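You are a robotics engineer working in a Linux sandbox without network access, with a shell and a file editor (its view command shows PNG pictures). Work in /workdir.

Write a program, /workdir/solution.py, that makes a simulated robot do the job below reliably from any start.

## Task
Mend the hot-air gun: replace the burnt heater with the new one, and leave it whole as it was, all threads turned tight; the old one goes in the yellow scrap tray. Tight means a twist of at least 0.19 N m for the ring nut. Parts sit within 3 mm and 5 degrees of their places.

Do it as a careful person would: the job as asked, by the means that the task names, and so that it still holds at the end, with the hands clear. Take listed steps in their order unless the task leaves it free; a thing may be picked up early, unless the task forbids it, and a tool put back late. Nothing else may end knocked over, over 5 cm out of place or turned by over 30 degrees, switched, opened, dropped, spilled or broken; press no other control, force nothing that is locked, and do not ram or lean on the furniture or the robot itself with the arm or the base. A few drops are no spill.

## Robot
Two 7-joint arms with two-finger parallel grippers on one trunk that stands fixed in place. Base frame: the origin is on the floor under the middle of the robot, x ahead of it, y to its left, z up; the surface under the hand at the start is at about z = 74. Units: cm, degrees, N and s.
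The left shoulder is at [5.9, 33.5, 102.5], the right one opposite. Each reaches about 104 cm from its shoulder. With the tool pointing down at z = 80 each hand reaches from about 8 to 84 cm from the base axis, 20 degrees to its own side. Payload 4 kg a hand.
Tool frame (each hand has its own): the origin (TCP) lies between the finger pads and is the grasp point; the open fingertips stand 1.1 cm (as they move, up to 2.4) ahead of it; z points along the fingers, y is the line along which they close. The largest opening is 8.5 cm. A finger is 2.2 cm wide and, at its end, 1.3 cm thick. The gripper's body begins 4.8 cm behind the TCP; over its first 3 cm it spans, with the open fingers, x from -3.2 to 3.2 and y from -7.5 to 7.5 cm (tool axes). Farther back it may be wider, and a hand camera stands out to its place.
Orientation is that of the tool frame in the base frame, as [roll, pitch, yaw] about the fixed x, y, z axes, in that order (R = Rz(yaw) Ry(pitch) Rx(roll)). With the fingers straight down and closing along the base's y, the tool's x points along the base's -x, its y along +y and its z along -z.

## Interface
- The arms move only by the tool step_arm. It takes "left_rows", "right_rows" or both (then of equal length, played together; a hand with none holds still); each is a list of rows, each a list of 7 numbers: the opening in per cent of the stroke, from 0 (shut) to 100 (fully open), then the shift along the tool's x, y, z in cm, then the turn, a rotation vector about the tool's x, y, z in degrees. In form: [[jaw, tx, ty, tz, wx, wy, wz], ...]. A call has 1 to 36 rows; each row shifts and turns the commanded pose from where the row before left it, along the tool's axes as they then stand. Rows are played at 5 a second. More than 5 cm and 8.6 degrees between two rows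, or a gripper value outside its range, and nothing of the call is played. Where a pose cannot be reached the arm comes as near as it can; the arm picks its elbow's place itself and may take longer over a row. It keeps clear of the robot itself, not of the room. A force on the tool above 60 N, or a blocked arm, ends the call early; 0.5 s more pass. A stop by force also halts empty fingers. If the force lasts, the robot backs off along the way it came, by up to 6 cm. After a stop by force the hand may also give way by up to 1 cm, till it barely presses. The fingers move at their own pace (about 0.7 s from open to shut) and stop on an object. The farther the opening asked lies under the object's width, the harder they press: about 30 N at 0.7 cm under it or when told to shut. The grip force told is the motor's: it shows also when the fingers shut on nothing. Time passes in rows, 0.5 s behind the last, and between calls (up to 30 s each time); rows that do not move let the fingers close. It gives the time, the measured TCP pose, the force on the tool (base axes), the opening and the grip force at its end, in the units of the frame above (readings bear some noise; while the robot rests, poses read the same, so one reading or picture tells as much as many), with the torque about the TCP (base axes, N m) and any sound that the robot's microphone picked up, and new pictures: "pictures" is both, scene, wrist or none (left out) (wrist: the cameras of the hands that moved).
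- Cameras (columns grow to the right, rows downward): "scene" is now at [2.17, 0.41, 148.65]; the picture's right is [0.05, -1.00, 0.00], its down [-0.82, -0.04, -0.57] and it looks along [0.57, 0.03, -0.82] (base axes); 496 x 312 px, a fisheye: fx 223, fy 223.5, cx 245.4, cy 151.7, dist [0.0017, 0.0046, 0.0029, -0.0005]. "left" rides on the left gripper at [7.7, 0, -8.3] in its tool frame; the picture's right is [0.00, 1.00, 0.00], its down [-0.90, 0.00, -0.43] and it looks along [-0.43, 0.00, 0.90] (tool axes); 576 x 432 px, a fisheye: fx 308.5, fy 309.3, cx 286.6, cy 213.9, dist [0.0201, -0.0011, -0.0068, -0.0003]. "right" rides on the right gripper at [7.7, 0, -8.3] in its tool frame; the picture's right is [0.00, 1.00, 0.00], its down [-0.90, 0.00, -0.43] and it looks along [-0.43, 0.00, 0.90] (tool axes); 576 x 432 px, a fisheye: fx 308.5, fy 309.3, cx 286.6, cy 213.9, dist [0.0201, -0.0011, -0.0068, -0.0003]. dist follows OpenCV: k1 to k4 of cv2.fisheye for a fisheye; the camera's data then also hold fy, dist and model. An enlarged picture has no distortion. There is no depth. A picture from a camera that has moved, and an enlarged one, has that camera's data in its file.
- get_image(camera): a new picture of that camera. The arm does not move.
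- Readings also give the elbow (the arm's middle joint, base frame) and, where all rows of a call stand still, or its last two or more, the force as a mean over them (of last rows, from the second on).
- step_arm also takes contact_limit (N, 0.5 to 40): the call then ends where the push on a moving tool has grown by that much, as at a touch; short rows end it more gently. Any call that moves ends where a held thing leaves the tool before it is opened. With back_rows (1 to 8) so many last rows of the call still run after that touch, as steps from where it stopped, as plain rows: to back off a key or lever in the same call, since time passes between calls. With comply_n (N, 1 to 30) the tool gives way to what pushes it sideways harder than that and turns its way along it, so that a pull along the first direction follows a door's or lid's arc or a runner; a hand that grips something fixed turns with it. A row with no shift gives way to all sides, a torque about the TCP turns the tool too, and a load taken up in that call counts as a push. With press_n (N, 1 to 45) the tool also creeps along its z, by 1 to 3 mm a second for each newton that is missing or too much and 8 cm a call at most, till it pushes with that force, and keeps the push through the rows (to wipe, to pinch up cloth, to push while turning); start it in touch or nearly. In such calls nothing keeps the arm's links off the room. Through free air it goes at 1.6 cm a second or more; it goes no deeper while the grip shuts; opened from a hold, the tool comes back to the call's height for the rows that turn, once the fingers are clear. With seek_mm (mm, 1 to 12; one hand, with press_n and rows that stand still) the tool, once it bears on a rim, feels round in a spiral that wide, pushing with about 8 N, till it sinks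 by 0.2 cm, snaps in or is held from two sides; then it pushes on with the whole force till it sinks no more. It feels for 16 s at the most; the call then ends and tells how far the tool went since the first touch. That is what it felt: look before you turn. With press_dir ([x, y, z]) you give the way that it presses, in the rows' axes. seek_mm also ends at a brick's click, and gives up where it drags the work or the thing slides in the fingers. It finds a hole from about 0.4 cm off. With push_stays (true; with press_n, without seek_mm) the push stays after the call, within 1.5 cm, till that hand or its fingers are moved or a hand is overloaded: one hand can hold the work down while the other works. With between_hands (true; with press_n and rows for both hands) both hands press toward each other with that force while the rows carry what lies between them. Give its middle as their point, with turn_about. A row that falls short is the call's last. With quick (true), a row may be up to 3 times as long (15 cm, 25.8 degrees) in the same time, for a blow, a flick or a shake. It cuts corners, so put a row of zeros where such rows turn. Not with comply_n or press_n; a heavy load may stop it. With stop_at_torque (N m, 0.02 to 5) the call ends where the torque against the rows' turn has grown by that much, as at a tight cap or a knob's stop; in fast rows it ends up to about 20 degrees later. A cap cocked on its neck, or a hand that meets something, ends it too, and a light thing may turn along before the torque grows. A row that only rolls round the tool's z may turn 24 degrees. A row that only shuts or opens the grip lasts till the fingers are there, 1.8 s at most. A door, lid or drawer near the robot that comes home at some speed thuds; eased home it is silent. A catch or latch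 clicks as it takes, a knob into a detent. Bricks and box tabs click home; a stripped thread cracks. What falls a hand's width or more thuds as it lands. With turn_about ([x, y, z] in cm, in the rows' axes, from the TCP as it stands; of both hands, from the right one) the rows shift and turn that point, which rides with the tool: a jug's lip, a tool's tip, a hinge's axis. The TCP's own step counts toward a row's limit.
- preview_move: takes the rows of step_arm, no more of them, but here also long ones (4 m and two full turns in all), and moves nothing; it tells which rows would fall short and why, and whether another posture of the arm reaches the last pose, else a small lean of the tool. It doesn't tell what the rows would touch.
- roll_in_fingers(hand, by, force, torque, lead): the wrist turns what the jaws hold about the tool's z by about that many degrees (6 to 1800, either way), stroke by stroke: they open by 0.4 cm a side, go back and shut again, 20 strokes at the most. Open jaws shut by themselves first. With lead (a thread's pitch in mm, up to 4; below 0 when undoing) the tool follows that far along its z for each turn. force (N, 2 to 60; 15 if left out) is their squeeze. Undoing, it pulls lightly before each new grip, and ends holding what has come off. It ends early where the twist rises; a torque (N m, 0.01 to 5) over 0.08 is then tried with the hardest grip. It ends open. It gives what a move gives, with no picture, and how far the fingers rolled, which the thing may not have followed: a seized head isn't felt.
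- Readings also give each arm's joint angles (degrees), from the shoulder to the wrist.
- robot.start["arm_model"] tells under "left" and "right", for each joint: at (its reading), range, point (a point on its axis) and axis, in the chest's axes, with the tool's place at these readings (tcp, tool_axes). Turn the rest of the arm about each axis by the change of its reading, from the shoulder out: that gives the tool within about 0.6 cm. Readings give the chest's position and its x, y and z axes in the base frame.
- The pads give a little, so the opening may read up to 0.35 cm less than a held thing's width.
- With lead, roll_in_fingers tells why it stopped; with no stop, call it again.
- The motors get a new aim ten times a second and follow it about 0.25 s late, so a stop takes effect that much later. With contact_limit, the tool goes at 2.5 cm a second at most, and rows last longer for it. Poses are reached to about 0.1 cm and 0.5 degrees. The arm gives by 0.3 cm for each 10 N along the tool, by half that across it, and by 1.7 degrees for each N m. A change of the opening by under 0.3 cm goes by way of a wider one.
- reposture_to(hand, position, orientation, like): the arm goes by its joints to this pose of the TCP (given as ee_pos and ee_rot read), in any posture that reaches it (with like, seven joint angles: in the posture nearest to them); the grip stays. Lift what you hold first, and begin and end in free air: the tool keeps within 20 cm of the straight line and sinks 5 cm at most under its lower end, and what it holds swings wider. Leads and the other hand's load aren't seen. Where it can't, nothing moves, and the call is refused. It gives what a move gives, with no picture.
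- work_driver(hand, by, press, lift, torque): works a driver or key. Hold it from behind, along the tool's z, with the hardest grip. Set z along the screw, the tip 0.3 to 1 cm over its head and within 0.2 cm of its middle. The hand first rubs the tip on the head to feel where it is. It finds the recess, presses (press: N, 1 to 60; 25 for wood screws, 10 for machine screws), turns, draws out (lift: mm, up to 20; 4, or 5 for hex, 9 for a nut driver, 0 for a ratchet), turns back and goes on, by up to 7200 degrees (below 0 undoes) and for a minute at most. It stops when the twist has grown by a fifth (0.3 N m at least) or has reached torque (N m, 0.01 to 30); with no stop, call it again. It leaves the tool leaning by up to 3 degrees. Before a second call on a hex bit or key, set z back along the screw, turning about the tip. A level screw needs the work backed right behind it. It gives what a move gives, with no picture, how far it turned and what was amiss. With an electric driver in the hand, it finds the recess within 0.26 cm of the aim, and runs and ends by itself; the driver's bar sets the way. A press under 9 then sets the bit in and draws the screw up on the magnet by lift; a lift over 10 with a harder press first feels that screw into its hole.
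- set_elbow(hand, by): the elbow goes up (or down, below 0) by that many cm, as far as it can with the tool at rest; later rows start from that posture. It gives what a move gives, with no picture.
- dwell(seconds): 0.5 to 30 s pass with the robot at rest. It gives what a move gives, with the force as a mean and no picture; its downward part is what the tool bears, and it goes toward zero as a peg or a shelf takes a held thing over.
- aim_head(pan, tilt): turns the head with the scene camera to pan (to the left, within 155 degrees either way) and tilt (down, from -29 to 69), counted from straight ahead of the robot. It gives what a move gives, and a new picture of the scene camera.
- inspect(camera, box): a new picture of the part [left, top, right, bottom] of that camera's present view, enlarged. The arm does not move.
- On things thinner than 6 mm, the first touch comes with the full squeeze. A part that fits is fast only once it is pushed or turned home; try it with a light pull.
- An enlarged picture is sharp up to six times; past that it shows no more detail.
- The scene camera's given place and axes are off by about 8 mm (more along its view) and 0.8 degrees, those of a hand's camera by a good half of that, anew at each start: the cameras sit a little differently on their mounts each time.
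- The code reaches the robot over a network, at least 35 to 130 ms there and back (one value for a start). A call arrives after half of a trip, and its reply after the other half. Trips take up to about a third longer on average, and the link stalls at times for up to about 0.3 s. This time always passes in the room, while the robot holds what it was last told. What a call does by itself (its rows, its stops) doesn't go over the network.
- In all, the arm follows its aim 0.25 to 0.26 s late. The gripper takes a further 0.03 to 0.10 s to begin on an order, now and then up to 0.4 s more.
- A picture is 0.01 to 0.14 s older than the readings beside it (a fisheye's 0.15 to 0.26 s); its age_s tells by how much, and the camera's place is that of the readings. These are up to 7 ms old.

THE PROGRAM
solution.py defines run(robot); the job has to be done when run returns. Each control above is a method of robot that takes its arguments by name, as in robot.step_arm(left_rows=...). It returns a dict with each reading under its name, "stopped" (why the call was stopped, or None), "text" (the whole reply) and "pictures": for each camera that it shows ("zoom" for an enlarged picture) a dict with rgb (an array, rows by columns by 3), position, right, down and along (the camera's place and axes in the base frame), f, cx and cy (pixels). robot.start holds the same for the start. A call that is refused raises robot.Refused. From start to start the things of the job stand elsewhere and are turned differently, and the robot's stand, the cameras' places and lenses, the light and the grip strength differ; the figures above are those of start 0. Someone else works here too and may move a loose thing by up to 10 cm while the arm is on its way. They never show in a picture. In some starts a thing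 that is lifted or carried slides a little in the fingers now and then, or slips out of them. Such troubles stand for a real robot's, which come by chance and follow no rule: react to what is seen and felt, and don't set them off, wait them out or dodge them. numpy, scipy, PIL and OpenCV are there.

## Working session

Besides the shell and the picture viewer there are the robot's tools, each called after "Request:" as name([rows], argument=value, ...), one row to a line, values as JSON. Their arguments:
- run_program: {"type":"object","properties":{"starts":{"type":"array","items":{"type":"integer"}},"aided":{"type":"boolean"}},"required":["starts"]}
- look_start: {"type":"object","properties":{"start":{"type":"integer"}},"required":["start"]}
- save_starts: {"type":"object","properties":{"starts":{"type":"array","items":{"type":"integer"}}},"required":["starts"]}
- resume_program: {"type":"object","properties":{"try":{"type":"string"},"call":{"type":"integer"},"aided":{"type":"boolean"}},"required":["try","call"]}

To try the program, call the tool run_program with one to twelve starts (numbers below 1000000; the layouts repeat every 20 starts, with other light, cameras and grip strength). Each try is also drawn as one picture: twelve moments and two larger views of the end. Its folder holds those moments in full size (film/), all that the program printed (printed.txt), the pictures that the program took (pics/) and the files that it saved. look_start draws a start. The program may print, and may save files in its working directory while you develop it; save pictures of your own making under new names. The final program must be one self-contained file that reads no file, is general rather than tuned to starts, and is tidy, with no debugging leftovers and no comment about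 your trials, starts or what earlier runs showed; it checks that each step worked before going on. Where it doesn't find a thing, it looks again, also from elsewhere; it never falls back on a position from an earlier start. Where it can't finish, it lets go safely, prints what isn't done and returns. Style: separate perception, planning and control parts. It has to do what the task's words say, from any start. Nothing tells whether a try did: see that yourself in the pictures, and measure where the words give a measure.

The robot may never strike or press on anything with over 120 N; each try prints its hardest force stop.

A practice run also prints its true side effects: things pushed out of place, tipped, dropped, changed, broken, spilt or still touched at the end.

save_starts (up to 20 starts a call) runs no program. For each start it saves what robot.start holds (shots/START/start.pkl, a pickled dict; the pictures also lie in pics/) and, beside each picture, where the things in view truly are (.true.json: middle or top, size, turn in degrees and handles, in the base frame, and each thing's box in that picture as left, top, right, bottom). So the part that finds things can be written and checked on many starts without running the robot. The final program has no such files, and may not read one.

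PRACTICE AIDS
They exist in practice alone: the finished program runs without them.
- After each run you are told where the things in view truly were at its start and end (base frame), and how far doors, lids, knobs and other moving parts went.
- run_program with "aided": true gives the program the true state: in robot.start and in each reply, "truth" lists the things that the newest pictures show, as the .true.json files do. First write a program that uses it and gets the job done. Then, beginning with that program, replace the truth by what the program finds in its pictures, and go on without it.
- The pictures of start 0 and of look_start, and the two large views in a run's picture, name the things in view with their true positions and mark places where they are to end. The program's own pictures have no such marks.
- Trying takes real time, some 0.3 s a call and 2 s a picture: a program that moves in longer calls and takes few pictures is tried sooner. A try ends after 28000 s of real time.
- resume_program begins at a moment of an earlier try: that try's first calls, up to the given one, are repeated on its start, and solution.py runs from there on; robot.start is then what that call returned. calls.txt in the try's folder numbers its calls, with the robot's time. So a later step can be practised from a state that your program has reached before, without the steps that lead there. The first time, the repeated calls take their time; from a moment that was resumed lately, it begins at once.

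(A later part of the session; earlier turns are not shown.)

Request:
run_program(starts=[4,5,7,8], aided=true)

```text
start 4: the program ran to its end; ended at 356 s after 146 calls; force stops 0; side effects: none; picture: runs/030_start4/film.png
truly, at the start (base frame, cm): new heater middle [55.3, 9.5, 79.2], turned -90.0 degrees; steel barrel middle [63.3, -2.5, 92.4], turned -90.0 degrees; air nozzle middle [63.3, -2.5, 97.0], turned -90.0 degrees; ring nut middle [63.3, -2.5, 89.0], turned -90.0 degrees; scrap yellow top [54.7, -15.3, 75.3], turned -90.0 degrees
truly, at the end (base frame, cm): new heater middle [55.3, 9.5, 79.2], turned -90.0 degrees; mica hood middle [76.2, 59.8, 75.1], turned 81.0 degrees; steel barrel middle [64.7, 7.8, 78.7], turned -89.0 degrees; air nozzle middle [64.7, 7.8, 83.3], turned -89.0 degrees; ring nut middle [64.8, 7.8, 76.2], turned 31.0 degrees; burnt heater middle [63.3, -2.5, 90.7], turned -89.0 degrees; scrap yellow top [54.7, -15.3, 75.3], turned -90.0 degrees; hot-air gun handle middle [63.3, -2.5, 82.0], turned -89.0 degrees; hot-air gun board middle [62.3, -2.5, 76.5], turned -90.0 degrees; yellow scrap tray middle [54.7, -15.3, 76.1], turned -90.0 degrees; hot-air gun leaflet middle [91.3, 19.1, 87.3], turned -89.0 degrees
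art, sighting)
  File "solution.py", line 1913, in g
    r = f(self, *a, **k); after(self, r, *a, **k); return r
  File "solution.py", line 1619, in pick_up
    raise Failure(f"the hand can't get at the {part.name} where it lies")
<run_path>.Failure: the hand can't get at the mica hood where it lies

start 5: the program ran to its end; ended at 440 s after 183 calls; force stops 0; side effects: wj heater new is still touched; picture: runs/030_start5/film.png
truly, at the start (base frame, cm): new heater middle [45.3, 4.5, 79.2], turned -90.0 degrees; steel barrel middle [53.3, -7.5, 92.4], turned -90.0 degrees; air nozzle middle [53.3, -7.5, 97.0], turned -90.0 degrees; ring nut middle [53.3, -7.5, 89.0], turned -90.0 degrees; scrap yellow top [62.2, -6.7, 75.3], turned 81.0 degrees
truly, at the end (base frame, cm): new heater middle [47.1, -20.5, 93.2], turned 122.0 degrees; mica hood middle [59.0, 6.0, 78.0], turned -66.0 degrees; steel barrel middle [54.9, 3.0, 78.7], turned -87.0 degrees; air nozzle middle [54.9, 3.0, 83.3], turned -87.0 degrees; ring nut middle [54.9, 3.0, 76.2], turned 31.0 degrees; burnt heater middle [53.3, -7.5, 90.7], turned -89.0 degrees; scrap yellow top [62.2, -6.7, 75.3], turned 82.0 degrees; hot-air gun handle middle [53.3, -7.5, 82.0], turned -89.0 degrees; hot-air gun board middle [52.3, -7.5, 76.5], turned -90.0 degrees; yellow scrap tray middle [62.2, -6.7, 76.1], turned 82.0 degrees
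return r
  File "solution.py", line 1632, in lay_aside
    self.travel(goal.shifted(PICKING_HOVER * UP))
    ~~~~~~~~~~~^^^^^^^^^^^^^^^^^^^^^^^^^^^^^^^^^^
  File "solution.py", line 1454, in travel
    raise Failure("the arm was stopped on its way")
<run_path>.Failure: the arm was stopped on its way

start 7: the program ran to its end; ended at 278 s after 132 calls; force stops 0; side effects: none; picture: runs/030_start7/film.png
truly, at the start (base frame, cm): new heater middle [40.3, 14.5, 79.2], turned -90.0 degrees; steel barrel middle [48.3, 2.5, 92.4], turned -90.0 degrees; air nozzle middle [48.3, 2.5, 97.0], turned -90.0 degrees; ring nut middle [48.3, 2.5, 89.0], turned -90.0 degrees; scrap yellow top [56.9, 2.9, 75.3], turned 104.0 degrees; hot-air gun handle middle [48.3, 2.5, 82.0], turned -90.0 degrees
truly, at the end (base frame, cm): new heater middle [40.3, 14.5, 79.2], turned -90.0 degrees; mica hood middle [53.6, 11.8, 78.0], turned -109.0 degrees; steel barrel middle [49.9, 13.0, 78.7], turned -89.0 degrees; heat shield ring middle [49.9, 13.0, 75.6], turned -72.0 degrees; air nozzle middle [49.9, 13.0, 83.3], turned -89.0 degrees; ring nut middle [49.9, 13.0, 76.2], turned 27.0 degrees; burnt heater middle [48.3, 2.5, 90.7], turned -89.0 degrees; scrap yellow top [56.9, 2.9, 75.3], turned 104.0 degrees; hot-air gun handle middle [48.3, 2.5, 82.0], turned -89.0 degrees; hot-air gun board middle [47.3, 2.5, 76.5], turned -90.0 degrees; yellow scrap tray middle [56.9, 2.9, 76.1], turned 104.0 degrees
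l + turned, blocked)
  File "solution.py", line 1487, in face
    azimuth = plan_azimuth(bench, self.reach, part, foot, wanted, blocked)
  File "solution.py", line 936, in plan_azimuth
    raise Failure(f"the hand can't get at the {part.name}")
<run_path>.Failure: the hand can't get at the mica hood

start 8: the program ran to its end; ended at 633 s after 268 calls; force stops 0; side effects: none; picture: runs/030_start8/film.png
truly, at the start (base frame, cm): new heater middle [45.3, 4.5, 79.2], turned -90.0 degrees; steel barrel middle [53.3, -7.5, 92.4], turned -90.0 degrees; air nozzle middle [53.3, -7.5, 97.0], turned -90.0 degrees; ring nut middle [53.3, -7.5, 89.0], turned -90.0 degrees; scrap yellow top [42.5, -5.4, 75.3], turned 80.0 degrees; hot-air gun handle middle [53.3, -7.5, 82.0], turned -90.0 degrees; yellow scrap tray middle [42.5, -5.4, 76.1], turned 80.0 degrees; hot-air gun board middle [52.3, -7.5, 76.5], turned -90.0 degrees
truly, at the end (base frame, cm): new heater middle [52.8, 10.7, 75.8], turned -177.0 degrees; mica hood middle [56.6, 9.0, 78.0], turned 44.0 degrees; steel barrel middle [55.0, 2.9, 78.7], turned -87.0 degrees; air nozzle middle [55.0, 2.9, 83.3], turned -87.0 degrees; ring nut middle [54.9, 2.9, 76.2], turned 21.0 degrees; burnt heater middle [53.3, -7.5, 90.7], turned -88.0 degrees; scrap yellow top [42.5, -5.4, 75.3], turned 80.0 degrees; hot-air gun handle middle [53.3, -7.5, 82.0], turned -89.0 degrees; hot-air gun board middle [52.3, -7.5, 76.5], turned -90.0 degrees; yellow scrap tray middle [42.5, -5.4, 76.1], turned 80.0 degrees; hot-air gun leaflet middle [77.6, 6.5, 87.3], turned -90.0 degrees
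sual + turned, blocked)
  File "solution.py", line 1487, in face
    azimuth = plan_azimuth(bench, self.reach, part, foot, wanted, blocked)
  File "solution.py", line 936, in plan_azimuth
    raise Failure(f"the hand can't get at the {part.name}")
<run_path>.Failure: the hand can't get at the barrel
```

```bash
cd /workdir; cat > dev/rec.sh <<'EOF'
#!/bin/bash
# prints the recovery parts of the logs
for f in "$@"; do echo "== $f"; awk '/PROVOKED|DROPPED/{p=1} p{print} /\] recover |Traceback/{p=0}' runs/$f/log.txt | grep -v -E -e '  ribs|\*moved|(see|lying) .* q 0\.[0-4]|pick_up|can_stand True|is_pale True|recover_from_gun False|step_arm row [0-9]+ contact|\] lower -?0\.[01]' | sed -E 's/ q \[.*//; s/array//g; s/ +/ /g; s/ (spot|off|by) \[.*//' | cut -c1-${W:-170}; done
EOF
dev/rec.sh 030_start4 030_start5 030_start7 030_start8
```

```text
== 030_start4
[112 252] PROVOKED mica hood [70.52 9.6 91.23]
[117 261] perched mica hood at [63.29 -2.24 89.23] lean 35.4 q 0.40
[123 271] lying mica hood err [-11.25 -51.59 1.38] tilt 64.5/90 q 0.54
[124 271] lying mica hood err [ -3.11 -63.06 2.04] tilt 91.0/90 q 0.50
[128 271] lying mica hood err [-11.32 -51.62 1.56] tilt 115.2/90 q 0.53
[131 271] lying mica hood err [ -2.38 -63.1 0.76] tilt 83.3/90 q 0.50
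[133 271] lying mica hood err [-11.08 -51.46 0.93] tilt 114.6/90 q 0.50
[141 322] lying mica hood err [-12.24 -65.13 -0.08] tilt 89.8/90 q 0.54
[142 322] lying mica hood err [-12.22 -60.33 0.05] tilt 88.4/90 q 0.64
[146 322] hover True None
[146 322] hover True None
[146 322] hover False None
Traceback (most recent call last):
== 030_start5
[112 251] PROVOKED mica hood [65.07 9.49 86.43]
[117 260] perched mica hood at [53.28 -7.26 88.84] lean 35.0 q 0.38
[121 271] see mica hood err [ 0.29 0.22 -0.37] tilt 0.5/0 q 0.93
[121 271] recover [ 48.62 -2.99 108.54] [15. 95. -0.]
[131 295] PROVOKED mica hood [58.59 4.98 90.93]
[136 303] perched mica hood err [ -5.67 -11.55 13.36] tilt 35.2/0 q 0.42
[141 313] see mica hood err [ 0.13 0.16 -0.25] tilt 0.5/0 q 0.80
[141 313] recover [ 48.51 -3.03 108.55] [15. 95. -0.]
[151 338] PROVOKED new heater [46.21 -3.04 92.21]
[156 346] perched burnt heater err [ 0.04 -0.12 0.3 ] tilt 12.5/0 q 0.59
[162 356] lying new heater err [6.97 9.7 0.68] tilt 89.5/90 q 0.50
[162 356] is_pale False
[164 356] is_pale False
[165 356] is_pale False
[166 356] lying new heater err [0.01 0.07 0.53] tilt 103.4/90 q 0.64
[167 356] is_pale False
[168 356] lying new heater err [ 3.76 0.42 -0.02] tilt 82.8/90 q 0.50
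[168 356] is_pale False
[169 356] is_pale False
[170 356] lying new heater err [ 5.57 0.02 -0.53] tilt 68.7/90 q 0.51
[170 356] is_pale False
[171 356] is_pale False
[172 356] is_pale False
[173 356] hover True None
[173 356] hover True None
[175 422] hover False (([46.64, -4.99, 77.84]), ([105., 70., -10.]))
[176 422] near new heater err [ 0.01 -0.13 1.47] tilt 105.4/90 q 0.70
[176 422] fused new heater err [0.02 0.08 0.64] tilt 103.6/90 q2 0.70
[178 428] hover False (([46.61, -5. , 77.94]), ([106., 70., -10.]))
[181 434] grip [46.49 -5.03 78.11] [106. 70. -10.]
[183 440] !step_arm left hand out of reach, approached as far as the arm can: row 15 (row 15: joint 4 at its end (1 is at the shoulder); short by 0.5 cm and 2.0 degrees) 
Traceback (most recent call last):
== 030_start7
[124 257] PROVOKED mica hood [53.83 11.61 90.82]
[129 266] perched mica hood at [48.44 2.58 88.51] lean 34.9 q 0.39
[132 274] see mica hood err [ 0.23 0.27 -0.25] tilt 0.5/0 q 0.90
[132 274] recover [ 43.27 6.8 106.93] [15. 95. 0.]
== 030_start8
[118 255] PROVOKED mica hood [59.74 5.52 92.66]
[123 264] perched mica hood at [53.5 -8.23 87.64] lean 1.7 q 0.39
[127 274] see mica hood err [ 0.23 0.18 -0.12] tilt 0.1/0 q 0.83
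[127 274] recover [ 48.2 -2.6 106.15] [15. 95. 0.]
[137 299] PROVOKED mica hood [54.49 9.06 89.56]
[142 307] perched mica hood err [ 2.69 -11.43 15.11] tilt 34.7/90 q 0.35
[146 317] see mica hood err [ 33.56 -12.98 3.3 ] tilt 0.4/90 q 0.50
[148 317] lying mica hood err [ 5.29 -1.98 -1.16] tilt 106.9/90 q 0.51
[150 317] lying mica hood err [ 0.09 0.09 -0.15] tilt 93.0/90 q 0.93
[150 317] hover True None
[152 342] hover True (([51.66, 8.59, 77.89]), ([246., 115., 10.]))
[153 342] near mica hood err [-0.08 -0.19 -0.17] tilt 88.2/90 q 0.95
[153 342] holes 0.011
[156 356] hover False (([52.27, 9.13, 77.17]), ([66., 35., 0.]))
[157 356] near mica hood err [0.18 0.23 0.39] tilt 84.8/90 q 0.65
[157 356] fused mica hood err [0.02 0.03 0.06] tilt 91.8/90 q2 0.65
[159 363] hover False (([51.87, 9.03, 77.98]), ([ 65., 50., -10.]))
[160 367] lower -0.2
[162 370] grip [51.9 9.1 78.02] [ 65. 50. -10.]
[166 380] lower 0.93
[168 383] lay_aside [51.84 21.58 83.19] [90. 50. 0.]
[172 387] see mica hood err [ 33.2 -25.23 3.7 ] tilt 0.9/90 q 0.50
[177 387] lying mica hood err [-0.19 0.16 -0.23] tilt 88.9/90 q 0.68
[181 387] lying mica hood err [ 0.04 0.31 -0.28] tilt 92.0/90 q 0.98
[183 430] hover True (([51.27, 16.22, 76.71]), ([ 89., 112., -10.]))
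[184 430] near mica hood err [ 0.09 0.31 -0.22] tilt 92.6/90 q 0.99
[184 430] holes 0.236
[184 430] fused mica hood err [ 0.08 0.37 -0.34] tilt 92.3/90 q2 0.99
[186 436] hover True (([51.31, 16.27, 76.64]), ([ 89., 112., -10.]))
[187 440] lower 0.3
[189 443] grip [51.22 16.3 77.22] [ 89. 112. -10.]
[191 445] held mica hood err [ 0.08 -0.1 0.07] tilt 90.0/90 q 0.88 grip [0.38 0.05 2.09] slid [ 0.2 0.09 -0.42]
[193 450] held mica hood err [0.08 0.02 0.1 ] tilt 0.0/0 q 0.92 grip [0.36 0.05 2.13] slid [-0.02 0. 0.04]
[199 457] see mica hood err [0.07 0.03 0.09] tilt 0.5/0 q 0.98
[199 457] park [56.81 17.77 82.39] [88. 22. -1.]
[199 457] recover [56.81 17.77 82.39] [88. 22. -1.]
[209 475] PROVOKED new heater [46.78 12.34 92.36]
[214 483] perched burnt heater err [0.07 0.02 0.85] tilt 14.9/0 q 0.55
[220 492] lying burnt heater err [ 1.43 8.53 -13.86] tilt 90.6/0 q 0.54
[220 492] is_pale False
[221 492] is_pale False
[222 492] is_pale False
[223 492] is_pale False
[224 492] lying new heater err [-0.12 -0.3 0.51] tilt 90.5/90 q 0.65
[225 492] is_pale False
[227 492] is_pale False
[228 492] lying new heater err [-0.11 -0.29 0.47] tilt 90.6/90 q 0.64
[230 492] is_pale False
[231 492] lying burnt heater err [ 1.31 8.44 -13.58] tilt 93.8/0 q 0.54
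[231 492] is_pale False
[233 566] hover True (([46.17, 20.38, 77.23]), ([275., 111., 0.]))
[234 566] near new heater err [0.03 0.19 0.14] tilt 88.5/90 q 0.52
[234 566] holes 0.376
[236 571] hover True (([46.17, 20.38, 77.23]), ([275., 111., 0.]))
[237 575] lower -0.66
[239 578] grip [46.2 20.39 76.78] [275. 111. -0.]
[241 580] held new heater err [0.07 0.08 0.06] tilt 90.2/90 q 0.92 grip [0.45 0.04 1.82] slid [0.44 0.12 0.37]
[243 593] held new heater err [ 0.05 -0.01 0.16] tilt 0.4/1 q 0.94 grip [0.46 0.04 1.82] slid [ 0.01 -0. 0. ]
[249 600] see new heater err [ 0.04 -0.02 0.13] tilt 0.3/0 q 0.95
[249 600] park [53.72 24.95 82.61] [88. 20. -1.]
[249 600] recover [53.72 24.95 82.61] [88. 20. -1.]
[259 617] PROVOKED new heater [48.8 15.76 90.46]
[264 626] perched burnt heater err [ 0.1 -0.07 0.28] tilt 8.0/0 q 0.62
[265 626] fused burnt heater err [ 0.09 -0.39 0.06] tilt 5.5/0 q2 0.56
[267 632] see burnt heater err [ 0.03 -0. 0.17] tilt 0.4/0 q 1.00
[268 632] fused burnt heater err [ 0.03 -0.01 0.16] tilt 0.2/0 q2 0.86
[268 632] recover_from_gun True [53.57 -1.61 95.24] [88. 20. -0.]
[268 632] recover [53.57 -1.61 95.24] [88. 20. -0.]
```

```bash
cd /workdir; grep -A2 "^\[183 440" runs/030_start5/log.txt | cut -c1-420 | head -3; sed -n '182,184p' runs/030_start5/calls.txt | cut -c1-300; cat dev/pic.py; cd dev; python3 pic.py 4 450 030_start5:166,176,156 030_start8:224,234,153,184,264
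```

```text
[183 440]    !step_arm left hand out of reach, approached as far as the arm can: row 15 (row 15: joint 4 at its end (1 is at the shoulder); short by 0.5 cm and 2.0 degrees) [50.22, -18.62, 95.55] [-0.2, -0.2, -0.3] 1.69
Traceback (most recent call last):
  File "solution.py", line 1967, in run
182 435.9 s step_arm
183 440.1 s step_arm
import sys, glob, subprocess
def pics(d):
    calls = [l.split()[-1] for l in open(d + '/calls.txt')]
    files = sorted(f for f in glob.glob(d + '/pics/*.png') if not f.split('/')[-1].startswith('000'))
    return dict(zip([i + 1 for i, c in enumerate(calls) if c in ('inspect', 'get_image', 'aim_head')], files))
if __name__ == '__main__':
    from mont import mont
    files = []
    for a in sys.argv[3:]:
        d, ns = a.split(':'); P = pics('/workdir/runs/' + d)
        files += [P[int(n)] for n in ns.split(',')]
    mont(files, '/workdir/m.png', int(sys.argv[1]), int(sys.argv[2]))
```

View /workdir/m.png

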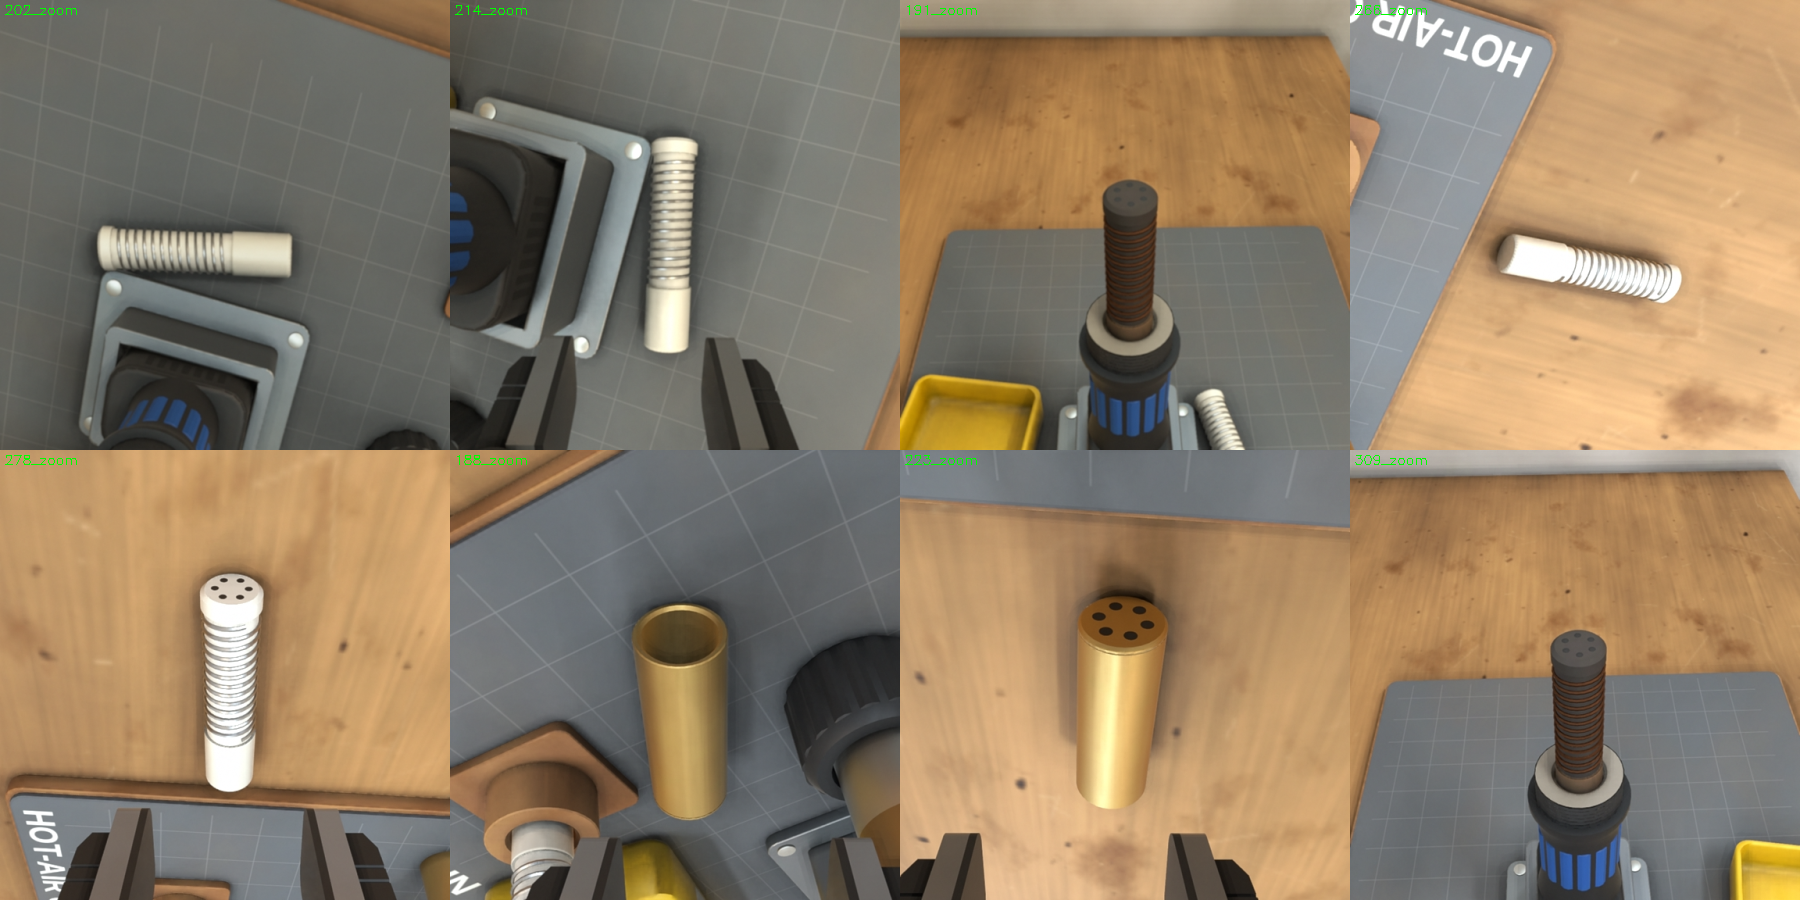

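```bash
cd /workdir; ls; wc -l src/*.py dev/*; cat build.sh
```

```text
__pycache__
build.sh
dev
keep
m.png
m2.png
pics
runs
shots
solution.py
src
src_v1
src_v2
src_v3
src_v4
start0
   100 src/10_geometry.py
   108 src/20_shapes.py
   249 src/30_vision.py
   237 src/35_scene.py
   411 src/40_planning.py
   144 src/50_control.py
   626 src/60_job.py
    81 dev/base.py
     8 dev/crop.py
    46 dev/ctl.py
    13 dev/data.py
    10 dev/digest.py
     9 dev/drops.py
     8 dev/e1.py
    13 dev/e10.py
    27 dev/e11.py
    19 dev/e12.py
    15 dev/e2.py
    16 dev/e3.py
    15 dev/e4.py
    36 dev/e5.py
    12 dev/e6.py
    18 dev/e7.py
    29 dev/e8.py
    55 dev/e9.py
     6 dev/ed.py
    24 dev/exp_cycle.py
    44 dev/exp_drop.py
    29 dev/exp_hood.py
    30 dev/exp_slip.py
    95 dev/hooks.py
    30 dev/kin.py
    18 dev/lib.py
    17 dev/logs.py
    14 dev/mont.py
    12 dev/pic.py
    17 dev/probe_hand.py
     3 dev/rec.sh
     3 dev/show.sh
    13 dev/t_29.py
    14 dev/t_bars.py
    19 dev/t_cal.py
    14 dev/t_cal2.py
    17 dev/t_change.py
    13 dev/t_dbg.py
    13 dev/t_leaf.py
    12 dev/t_leaf2.py
    15 dev/t_leaf3.py
    20 dev/t_lying.py
    11 dev/t_pale.py
    14 dev/t_park.py
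    23 dev/t_pick.py
    23 dev/t_pick2.py
    35 dev/t_pick3.py
    30 dev/t_plan.py
    22 dev/t_prof.py
    16 dev/t_prof2.py
    20 dev/t_prof3.py
    13 dev/t_rack.py
    35 dev/t_rank.py
    14 dev/t_ribs.py
    20 dev/t_ribs2.py
    11 dev/t_sweep.py
    24 dev/t_tray.py
    26 dev/t_two.py
  3134 total
#!/bin/bash
cd /workdir; if [ "$1" = dev ]; then cat src/*.py dev/hooks.py > solution.py; else cat src/*.py > solution.py; fi; python3 -m py_compile solution.py
```

```bash
cd /workdir; cat src/10_geometry.py src/20_shapes.py src/30_vision.py
```

```text
"""Mend a hot-air gun: take it apart, swap the burnt heater for the new one, put it together again.

The left hand does the work and holds every part from the side, with its camera on top.
Lengths are in cm, angles in degrees, forces in N.
"""
import contextlib
import itertools

import cv2
import numpy as np
from scipy.optimize import least_squares
from scipy.spatial.transform import Rotation

# ======================================================================================
# Geometry
# ======================================================================================
UP = np.array([0.0, 0.0, 1.0])
FLAT = np.array([1.0, 1.0, 0.0])
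FINGERS_DOWN = np.diag([-1.0, 1.0, -1.0])


class Failure(Exception):
    """A step that could not be brought to its end."""


class Dropped(Failure):
    """A part is neither in the hand nor where it was meant to be."""

    def __init__(self, part, what):
        super().__init__(f"the {part.name} {what}")
        self.part = part


def turn(vector):
    """The rotation matrix of a rotation vector in degrees."""
    return Rotation.from_rotvec(np.asarray(vector, float), degrees=True).as_matrix()


def turn_between(start, end):
    """The rotation vector, in the axes of start, that takes start to end."""
    return Rotation.from_matrix(start.T @ end).as_rotvec(degrees=True)


def unit(vector):
    return vector / (np.linalg.norm(vector, axis=-1, keepdims=True) + 1e-12)


def bearing(vector):
    return float(np.degrees(np.arctan2(vector[1], vector[0])))


def towards(azimuth):
    return np.array([np.cos(np.radians(azimuth)), np.sin(np.radians(azimuth)), 0.0])


def attitude(azimuth, dip, bank=0.0):
    """Tool axes of a hand that comes from that azimuth and points down by dip, camera on top."""
    return turn([0, 0, azimuth]) @ turn([bank, 0, 0]) @ turn([0, 90 - dip, 0]) @ FINGERS_DOWN


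def attitude_angles(R):
    """The azimuth (from -30 to 330, so that the wrist never winds up), dip and bank of these tool axes."""
    azimuth, bank, pitch = Rotation.from_matrix(R @ FINGERS_DOWN).as_euler("ZXY", degrees=True)
    return np.array([(azimuth + 30) % 360 - 30, 90 - pitch, bank])


class Pose:
    """A frame: its origin p and the matrix R of its axes. A part has its origin at its foot, z along its axis."""

    def __init__(self, p, R=None):
        self.p = np.array(p, float)
        self.R = np.eye(3) if R is None else np.array(R, float)

    def __matmul__(self, other):
        return Pose(self.p + self.R @ other.p, self.R @ other.R)

    def inverse(self):
        return Pose(-self.R.T @ self.p, self.R.T)

    def outward(self, points):
        return np.asarray(points) @ self.R.T + self.p

    def inward(self, points):
        return (np.asarray(points) - self.p) @ self.R

    def shifted(self, shift):
        return Pose(self.p + shift, self.R)

    def turned(self, vector, point):
        """The pose turned by that rotation vector about the point."""
        R = turn(vector)
        return Pose(point + R @ (self.p - point), R @ self.R)

    def along(self, length):
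        """The point that far along the z axis."""
        return self.p + length * self.R[:, 2]

    @property
    def lean(self):
        return float(np.degrees(np.arccos(np.clip(self.R[2, 2], -1, 1))))


# ======================================================================================
# Perception: shapes of the parts
# ======================================================================================
def circle(radius, height, centre=(0.0, 0.0), spacing=0.14):
    """Points and tangents of a level circle."""
    a = np.linspace(0, 2 * np.pi, max(8, int(2 * np.pi * radius / spacing)), endpoint=False)
    points = np.stack([centre[0] + radius * np.cos(a), centre[1] + radius * np.sin(a), 0 * a + height], 1)
    return points, np.stack([-np.sin(a), np.cos(a), 0 * a], 1)


class Lathed:
    """A part that is round about its axis.

    hull: (height, radius) from foot to top; rims: (height, radius) of circles that show;
    flanks: (height, radius, height, radius) of walls whose outline shows;
    holes: (height, pitch radius, radius) of the six holes in its top.
    """
    spins = (0,)

    def __init__(self, hull, rims, flanks, holes=None):
        self.hull, self.rims, self.flanks, self.holes = np.array(hull, float), rims, flanks, holes
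        self.height, self.radius = self.hull[-1, 0], self.hull[:, 1].max()
        self.middle = (self.hull[0, 0] + self.height) / 2
        if holes:
            self.spins = range(0, 60, 10)

    def contains(self, points):
        radius = np.interp(points[..., 2], *self.hull.T, left=0, right=0)
        return np.hypot(points[..., 0], points[..., 1]) < radius - 0.04

    def outline(self, eye, marks=True):
        """Points and tangents of the edges that show from the eye, in the part's frame; marks: with the holes."""
        pieces = [circle(radius, height) for height, radius in self.rims]
        if self.holes and marks:
            height, pitch, radius = self.holes
            pieces += [circle(radius, height, pitch * towards(a)) for a in range(0, 360, 60)]
        for h0, r0, h1, r1 in self.flanks:
            cosine = (r0 + (r1 - r0) * (eye[2] - h0) / (h1 - h0)) / (np.hypot(*eye[:2]) + 1e-9)
            for side in (-1, 1) if abs(cosine) < 0.95 else ():
                out = towards(bearing(eye) + side * np.degrees(np.arccos(cosine)))
                low, high = r0 * out + h0 * UP, r1 * out + h1 * UP
                count = max(2, int(np.linalg.norm(np.cross(high - low, unit(eye - high))) / 0.14))
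                pieces.append((np.linspace(low, high, count), np.tile(unit(high - low), (count, 1))))
        points, tangents = (np.concatenate(column) for column in zip(*pieces))
        rays = points[:, None] + unit(eye - points)[:, None] * np.geomspace(0.15, 16, 36)[:, None]
        shown = ~self.contains(rays).any(1)
        return points[shown], tangents[shown]


class TrayShape:
    """The scrap tray; x runs along its length."""
    half, height, middle, floor = np.array([6.0, 3.5]), 2.4, 1.2, 0.4
    spins = (0,)

    def outline(self, eye, marks=True):
        points, tangents = [], []
        for along, across in ((0, 1), (1, 0)):
            for side in (-1, 1):
                facing = side * eye[across] > self.half[across]
                for t in np.arange(0.8 - self.half[along], self.half[along] - 0.7, 0.4):
                    point = np.array([0.0, 0.0, 0.0 if facing else self.height])
                    point[along], point[across] = t, side * (self.half[across] - 0.3 * facing)
                    points.append(point)
                    tangents.append(np.eye(3)[along])
        return np.array(points), np.array(tangents)


def hand_boxes(gap):
    """Middles and half sizes, in tool axes, of boxes that cover the hand at that opening."""
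    tip, half = 2.4 - 1.3 * (gap / FULL_GAP) ** 2, gap / 2
    spans = [((-1.1, side * half, tip - 3.8), (1.1, side * (half + 1.3), tip)) for side in (-1, 1)]
    spans += [((-1.9, side * half, -4.8), (1.9, side * (half + 3.2), tip - 3.6)) for side in (-1, 1)]
    wide = 6.3 + 1.2 * gap / FULL_GAP
    spans += [((-2.2, -wide, -9.5), (2.2, wide, -4.8)), ((-3.5, -3.8, -12), (3.5, 3.8, -4.8)),
              ((-4.4, -4.4, -33), (4.4, 4.4, -12)), ((-5.4, -2.5, -13.5), (0, 2.5, -7.8)), ((3, -2.4, -12), (10, 2.4, -6.6))]
    first, second = np.array(spans, float).transpose(1, 0, 2)
    return (first + second) / 2, np.abs(second - first) / 2


FULL_GAP = 8.5          # the fingers' widest opening
MAT_SIZE, MAT_THICKNESS = (27.5, 39.5), 0.9
NECK_HEIGHT = 13.7      # top of the handle's neck over the mat
RIBS_DEPTH = 4.5        # middle of the handle's blue ribs under the neck's top
SOCKET_DEPTH = 1.8      # how deep a heater sits in the neck
RACK_HEIGHT = 0.4       # foot of the new heater over the mat
NUT_HANG = 1.0          # how far the loose nut hangs under the barrel's foot
NUT_TRAVEL = 0.6        # the nut's way from loose to tight
THREAD_PITCH = 0.2

BARREL = Lathed(hull=[(0, 1.35), (7.78, 1.35), (8.7, 0.52), (10.2, 0.52)],
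                rims=[(10.2, 0.52), (10.2, 0.42), (8.7, 0.52), (7.78, 1.35), (6.46, 1.35), (4.75, 1.35)],
                flanks=[(3.0, 1.35, 7.7, 1.35), (7.78, 1.35, 8.7, 0.52), (8.8, 0.52, 10.15, 0.52)])
SEATED_HEATER = Lathed(hull=[(0, 0.85), (7.8, 0.85)], rims=[(7.68, 0.86)],
                       flanks=[(2.3, 0.83, 7.7, 0.83)], holes=(7.8, 0.45, 0.1))
HEATER = Lathed(hull=[(0, 0.85), (7.8, 0.85)], rims=[(7.68, 0.86), (0, 0.84)],
                flanks=[(0.1, 0.84, 7.7, 0.83)], holes=(7.8, 0.45, 0.1))
HOOD = Lathed(hull=[(0, 1.1), (6.2, 1.1)], rims=[(6.12, 1.09), (0, 1.1)],
              flanks=[(0.1, 1.1, 6.0, 1.1)], holes=(6.2, 0.61, 0.17))
LYING_BARREL = Lathed(hull=BARREL.hull, rims=[(10.2, 0.52), (8.7, 0.52), (7.78, 1.35), (6.46, 1.35)],
                      flanks=[(4.7, 1.35, 7.7, 1.35)] + BARREL.flanks[1:])
LYING_HEATER = Lathed(hull=HEATER.hull, rims=[(7.77, 0.85), (0.03, 0.85)], flanks=[(0.1, 0.85, 7.7, 0.83)])
LYING_HOOD = Lathed(hull=HOOD.hull, rims=[(6.17, 1.1), (0.03, 1.1)], flanks=[(0.1, 1.1, 6.1, 1.1)])
NECK = Lathed(hull=[(-2.5, 1.95), (-1.2, 1.95), (-1.2, 1.6), (0, 1.6)], rims=[(0, 1.6), (0, 1.0), (-1.2, 1.95)], flanks=[])
NUT = Lathed(hull=[(0, 2.1), (2.3, 2.1), (2.7, 1.7), (2.7, 1.35), (9, 1.35)], rims=[(2.7, 1.45), (0, 2.0)],
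             flanks=[(0.2, 2.12, 2.2, 2.12), (2.3, 2.05, 2.7, 1.75)])
TRAY = TrayShape()


# ======================================================================================
# Perception: cameras and edge fitting
# ======================================================================================
class View:
    """A picture and its camera. mount (shift, turn; in the camera's axes) corrects the camera's given place."""

    def __init__(self, picture, mount=np.zeros(6)):
        self.picture, self.rgb = picture, picture.get("rgb")
        axes = np.array([picture["right"], picture["down"], picture["along"]], float).T
        self.given = Pose(picture["position"], Rotation.from_matrix(axes).as_matrix())
        self.eye = self.given @ Pose(mount[:3], turn(mount[3:]))
        self.focal = np.array([picture["f"], picture.get("fy", picture["f"])], float)
        self.centre = np.array([picture["cx"], picture["cy"]], float)
        self.bend = np.array(picture["dist"], float) if picture.get("model") == "fisheye" else None

    def project(self, points):
        q = self.eye.inward(points)
        if self.bend is None:
            return q[..., :2] / np.maximum(q[..., 2:], 1e-3) * self.focal + self.centre
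        off_axis = np.hypot(q[..., 0], q[..., 1]) + 1e-12
        angle = np.arctan2(off_axis, q[..., 2])
        bent = angle * np.polyval([*self.bend[::-1], 1], np.minimum(angle, 1.6) ** 2)
        return q[..., :2] * (bent / off_axis)[..., None] * self.focal + self.centre

    def cast(self, pixels, height):
        """Where the rays through these pixels meet the level plane at that height."""
        q = (np.asarray(pixels, float) - self.centre) / self.focal
        depth = np.ones(q.shape[:-1])
        if self.bend is not None:
            bent = np.hypot(q[..., 0], q[..., 1]) + 1e-12
            angle = bent
            for _ in range(4):
                angle = bent / np.polyval([*self.bend[::-1], 1], angle ** 2)
            q, depth = q * (np.sin(angle) / bent)[..., None], np.cos(angle)
        rays = np.concatenate([q, depth[..., None]], -1) @ self.eye.R.T
        return self.eye.p + rays * ((height - self.eye.p[2]) / np.minimum(rays[..., 2:], -1e-3))

    def scale(self, point):
        """Pixels for each cm at that point."""
        ray = unit(point - self.eye.p)
        across = unit(np.cross(ray, self.eye.R[:, 1]))
        return float(np.linalg.norm(self.project(point + 0.1 * across) - self.project(point)) / 0.1)

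    def shows(self, pixels, margin=2):
        return np.all((pixels > margin) & (pixels < np.array(self.rgb.shape[1::-1]) - 1 - margin), -1)


def sample(image, pixels):
    """The image's values at these pixels, zero outside it."""
    grid = np.asarray(pixels, np.float32).reshape(-1, pixels.shape[-2], 2)
    values = cv2.remap(image, grid, None, cv2.INTER_LINEAR, borderMode=cv2.BORDER_CONSTANT)
    return values.reshape(pixels.shape[:-1] + image.shape[2:])


def edge_field(image, blur, faint):
    """For each pixel the edge's strength times the cosine and the sine of twice its direction.

    With faint, the strength levels off at 1 for steps well over that contrast.
    """
    smooth = cv2.GaussianBlur(image, (0, 0), max(blur, 0.5))
    gain = max(blur, 0.8) * 2.5 / 8
    gx, gy = (cv2.Sobel(smooth, cv2.CV_32F, *order) * gain for order in ((1, 0), (0, 1)))
    xx, yy, xy = (gx * gx).sum(2), (gy * gy).sum(2), (gx * gy).sum(2)
    field = np.dstack([xx - yy, 2 * xy])
    return field / (xx + yy + faint ** 2)[..., None] if faint else field


def doubled(normals):
    return np.stack([normals[..., 0] ** 2 - normals[..., 1] ** 2, 2 * normals[..., 0] * normals[..., 1]], -1)


def balanced(normals):
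    """Doubled normals, weighted so that every direction counts alike and a mere straight line scores low."""
    twice = doubled(normals)
    weights = 1 / (3 + np.exp(8 * (twice @ twice.T - 1)).sum(1))
    return twice * (weights / (weights.sum() + 0.3))[:, None]


def lattice(reach, step):
    """Offsets on a grid of three dimensions."""
    ticks = [np.arange(-int(r / s + 0.5), int(r / s + 0.5) + 1) * s for r, s in zip(reach, step)]
    return np.stack(np.meshgrid(*ticks, indexing="ij"), -1).reshape(-1, 3)


def nudged(pose, change, pivot, axes=np.eye(3)):
    """The pose shifted by change[:3] and turned by change[3:] about its point at height pivot, in those axes."""
    R = turn(axes @ change[3:6]) @ pose.R
    return Pose(pose.along(pivot) + axes @ change[:3] - pivot * R[:, 2], R)


def coaxial(pose, other):
    """The pose, brought onto the other's foot and axis without a spin."""
    return Pose(other.p, turn(np.degrees(np.cross(pose.R[:, 2], other.R[:, 2]))) @ pose.R)


def behind_hand(points, eye, tool, gap):
    """Which of the points the fingers and the palm hide from the eye."""
    middles, halves = (boxes[:5] for boxes in hand_boxes(gap))
    rays = tool.inward(points[:, None] + unit(eye - points)[:, None] * np.linspace(0.4, 9, 18)[:, None])
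    return (np.abs(rays[:, :, None] - middles) < halves - 0.05).all(3).any((1, 2))


class Sighting:
    """One shape, matched to the edges in one view. hand: the pose and opening of a hand that may hide some of it."""

    def __init__(self, view, shape, pose, image=None, hand=None):
        self.view, self.shape, self.pose, self.hand = view, shape, pose, hand
        self.image = np.log(view.rgb.astype(np.float32) + 12) if image is None else image
        self.scale = view.scale(pose.along(shape.middle))
        self.quality = 0.0

    def outline(self, pose, marks=True):
        """The shape's edge points, their pixels and the edges' normals in the picture."""
        points, tangents = self.shape.outline(pose.inward(self.view.eye.p), marks)
        if self.hand:
            shown = ~behind_hand(pose.outward(points), self.view.eye.p, *self.hand)
            points, tangents = points[shown], tangents[shown]
        pixels = self.view.project(pose.outward(points))
        course = unit(self.view.project(pose.outward(points + 0.01 * tangents)) - pixels)
        return points, pixels, course[:, ::-1] * [1, -1]

    def search(self, offsets, step, turns=(np.zeros(3),), pivot=0.0):
        """Moves the pose to the offset, turn and spin at which the outline lies best on edges."""
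        field = edge_field(self.image, 0.7 * step * self.scale, 0.06)

        def scores(pose, shifts, marks=True):
            points, _, normals = self.outline(pose, marks)
            if not len(points):
                return np.zeros(len(shifts))
            pixels = self.view.project(pose.outward(points) + shifts[:, None])
            return (sample(field, pixels) * balanced(normals)).sum((1, 2))

        trials = []
        for change in turns:
            pose = nudged(self.pose, np.r_[0, 0, 0, change], pivot)
            batches = np.array_split(offsets, 1 + len(offsets) // 2000)
            score = np.concatenate([scores(pose, batch, marks=False) for batch in batches])
            best = offsets[np.argsort(-score)[:150]]
            for spin in self.shape.spins:
                spun = Pose(pose.p, pose.R @ turn([0, 0, spin]))
                score = scores(spun, best)
                trials.append((score.max(), spun.shifted(best[score.argmax()])))
        score, self.pose = max(trials, key=lambda trial: trial[0])
        return score

    def match(self, field, reach):
        """Pairs each point of the outline with the best edge across it within reach."""
        points, pixels, normals = self.outline(self.pose)
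        self.expected = max(len(points), 1)
        steps = np.linspace(-1, 1, 21) * max(reach * self.scale, 2.0)
        probes = pixels[:, None] + normals[:, None] * steps[:, None]
        values = sample(field, probes) if len(points) else np.zeros((0, 21, 2))
        across = (values * doubled(normals)[:, None]).sum(2)
        strength = np.sqrt(np.maximum(across, 0))
        left, here, right = strength[:, :-2], strength[:, 1:-1], strength[:, 2:]
        aligned = across[:, 1:-1] > 0.6 * np.linalg.norm(values[:, 1:-1], axis=2)
        merit = np.where((here >= left) & (here > right) & aligned & (here > 0.035), np.sqrt(here), 0)
        merit = merit * (1 - 0.6 * (steps[1:-1] / steps[-1]) ** 2)
        row, best = np.arange(len(points)), merit.argmax(1)
        a, b, c = left[row, best], here[row, best], right[row, best]
        offset = steps[best + 1] + (steps[1] - steps[0]) * 0.5 * (a - c) / np.minimum(a - 2 * b + c, -1e-6)
        keep = (merit[row, best] > 0) & self.view.shows(pixels, 3)
        self.points, self.normals = points[keep], normals[keep]
        self.edges = (pixels + normals * offset[:, None])[keep]

    def misses(self, pose, view=None):
        """How far, in cm, the matched edges lie from the outline at that pose."""
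        pixels = (view or self.view).project(pose.outward(self.points))
        return ((pixels - self.edges) * self.normals).sum(1) / self.scale

    def refine(self, spread, axes=np.eye(3), pivot=0.0, prior=None, grain=0.02):
        """Fits the pose to the edges. spread: how far it may stray from the prior (three shifts, three turns)."""
        self.bounds = (prior or self.pose, np.asarray(spread, float), axes, pivot)
        grain = max(grain, 0.4 / self.scale)
        field = edge_field(self.image, grain * self.scale, 0)
        for reach in (8, 5, 3, 3):
            self.match(field, reach * grain)
            if len(self.points) < 12:
                return self
            self.pose = solve(self.misses, self.pose, grain * reach / 3, *self.bounds)
        self.quality = float((np.abs(self.misses(self.pose)) < 1.6 * grain).sum() / self.expected)
        return self


def softened(misses):
    """Residuals whose squares give Cauchy's loss, so that stray edges count little."""
    return 0.5 * np.sign(misses) * np.sqrt(np.log1p(misses ** 2))


def solve(misses, start, grain, prior, spread, axes, pivot):
    """The pose near start with the least misses."""
    lean = np.degrees(np.cross(prior.R[:, 2], start.R[:, 2]))
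    strayed = np.r_[(start.along(pivot) - prior.along(pivot)) @ axes, lean @ axes]

    def errors(change):
        return np.r_[softened(misses(nudged(start, change, pivot, axes)) / grain), (strayed + change) / spread]

    return nudged(start, least_squares(errors, np.zeros(6), max_nfev=12).x, pivot, axes)


def fuse(first, second):
    """The one pose that suits the edges of both sightings of a thing."""
    def misses(pose):
        return np.concatenate([s.misses(coaxial(s.pose, pose)) for s in (first, second)])

    pose = first.pose
    for grain in (0.4, 0.12, 0.04):
        pose = solve(misses, pose, grain, *first.bounds)
    return pose


def calibrate(sightings, foot, slack):
    """Finds a camera's true mount from its sightings of an upright thing that stands within slack of that foot.

    Gives the mount and the thing's foot.
    """
    def errors(x):
        misses = [s.misses(coaxial(s.pose, Pose(x[6:])), View(s.view.picture, x[:6])) for s in sightings]
        return np.r_[x[:3] / 0.6, x[3:6] / 0.8, (x[6:] - foot) / slack, softened(np.concatenate(misses) / grain)]

    x = np.r_[np.zeros(6), foot]
    for grain in (0.5, 0.1, 0.03):
        x = least_squares(errors, x, max_nfev=20).x
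    return x[:6], x[6:]


def sweep(view, shape, centre, reach, count=4, tile=5.0, step=0.16):
    """The likeliest places of an upright shape whose foot is level with centre and within reach of it."""
    probe = Sighting(view, shape, Pose(centre))
    offsets = lattice((tile / 2, tile / 2, 0), (step, step, 1))
    fields, found = {}, []
    for middle in centre + lattice((reach, reach, 0), (tile, tile, 1)):
        top = middle + shape.height * UP
        if not view.shows(view.project(top), -10) or view.eye.inward(top)[2] < 3:
            continue
        level = int(round(2 * np.log2(max(0.6 * step * view.scale(top), 0.5))))
        if level not in fields:
            fields[level] = edge_field(probe.image, 2 ** (level / 2), 0.06)
        points, _, normals = probe.outline(Pose(middle), marks=False)
        pixels = view.project(points + middle + offsets[:, None])
        score = (sample(fields[level], pixels) * balanced(normals)).sum((1, 2))
        found.append((score.max(), middle + offsets[score.argmax()]))
    places = []
    for _, place in sorted(found, key=lambda pair: -pair[0]):
        if len(places) < count and all(np.linalg.norm(place - other) > 1.5 for other in places):
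            places.append(place)
    return places
```

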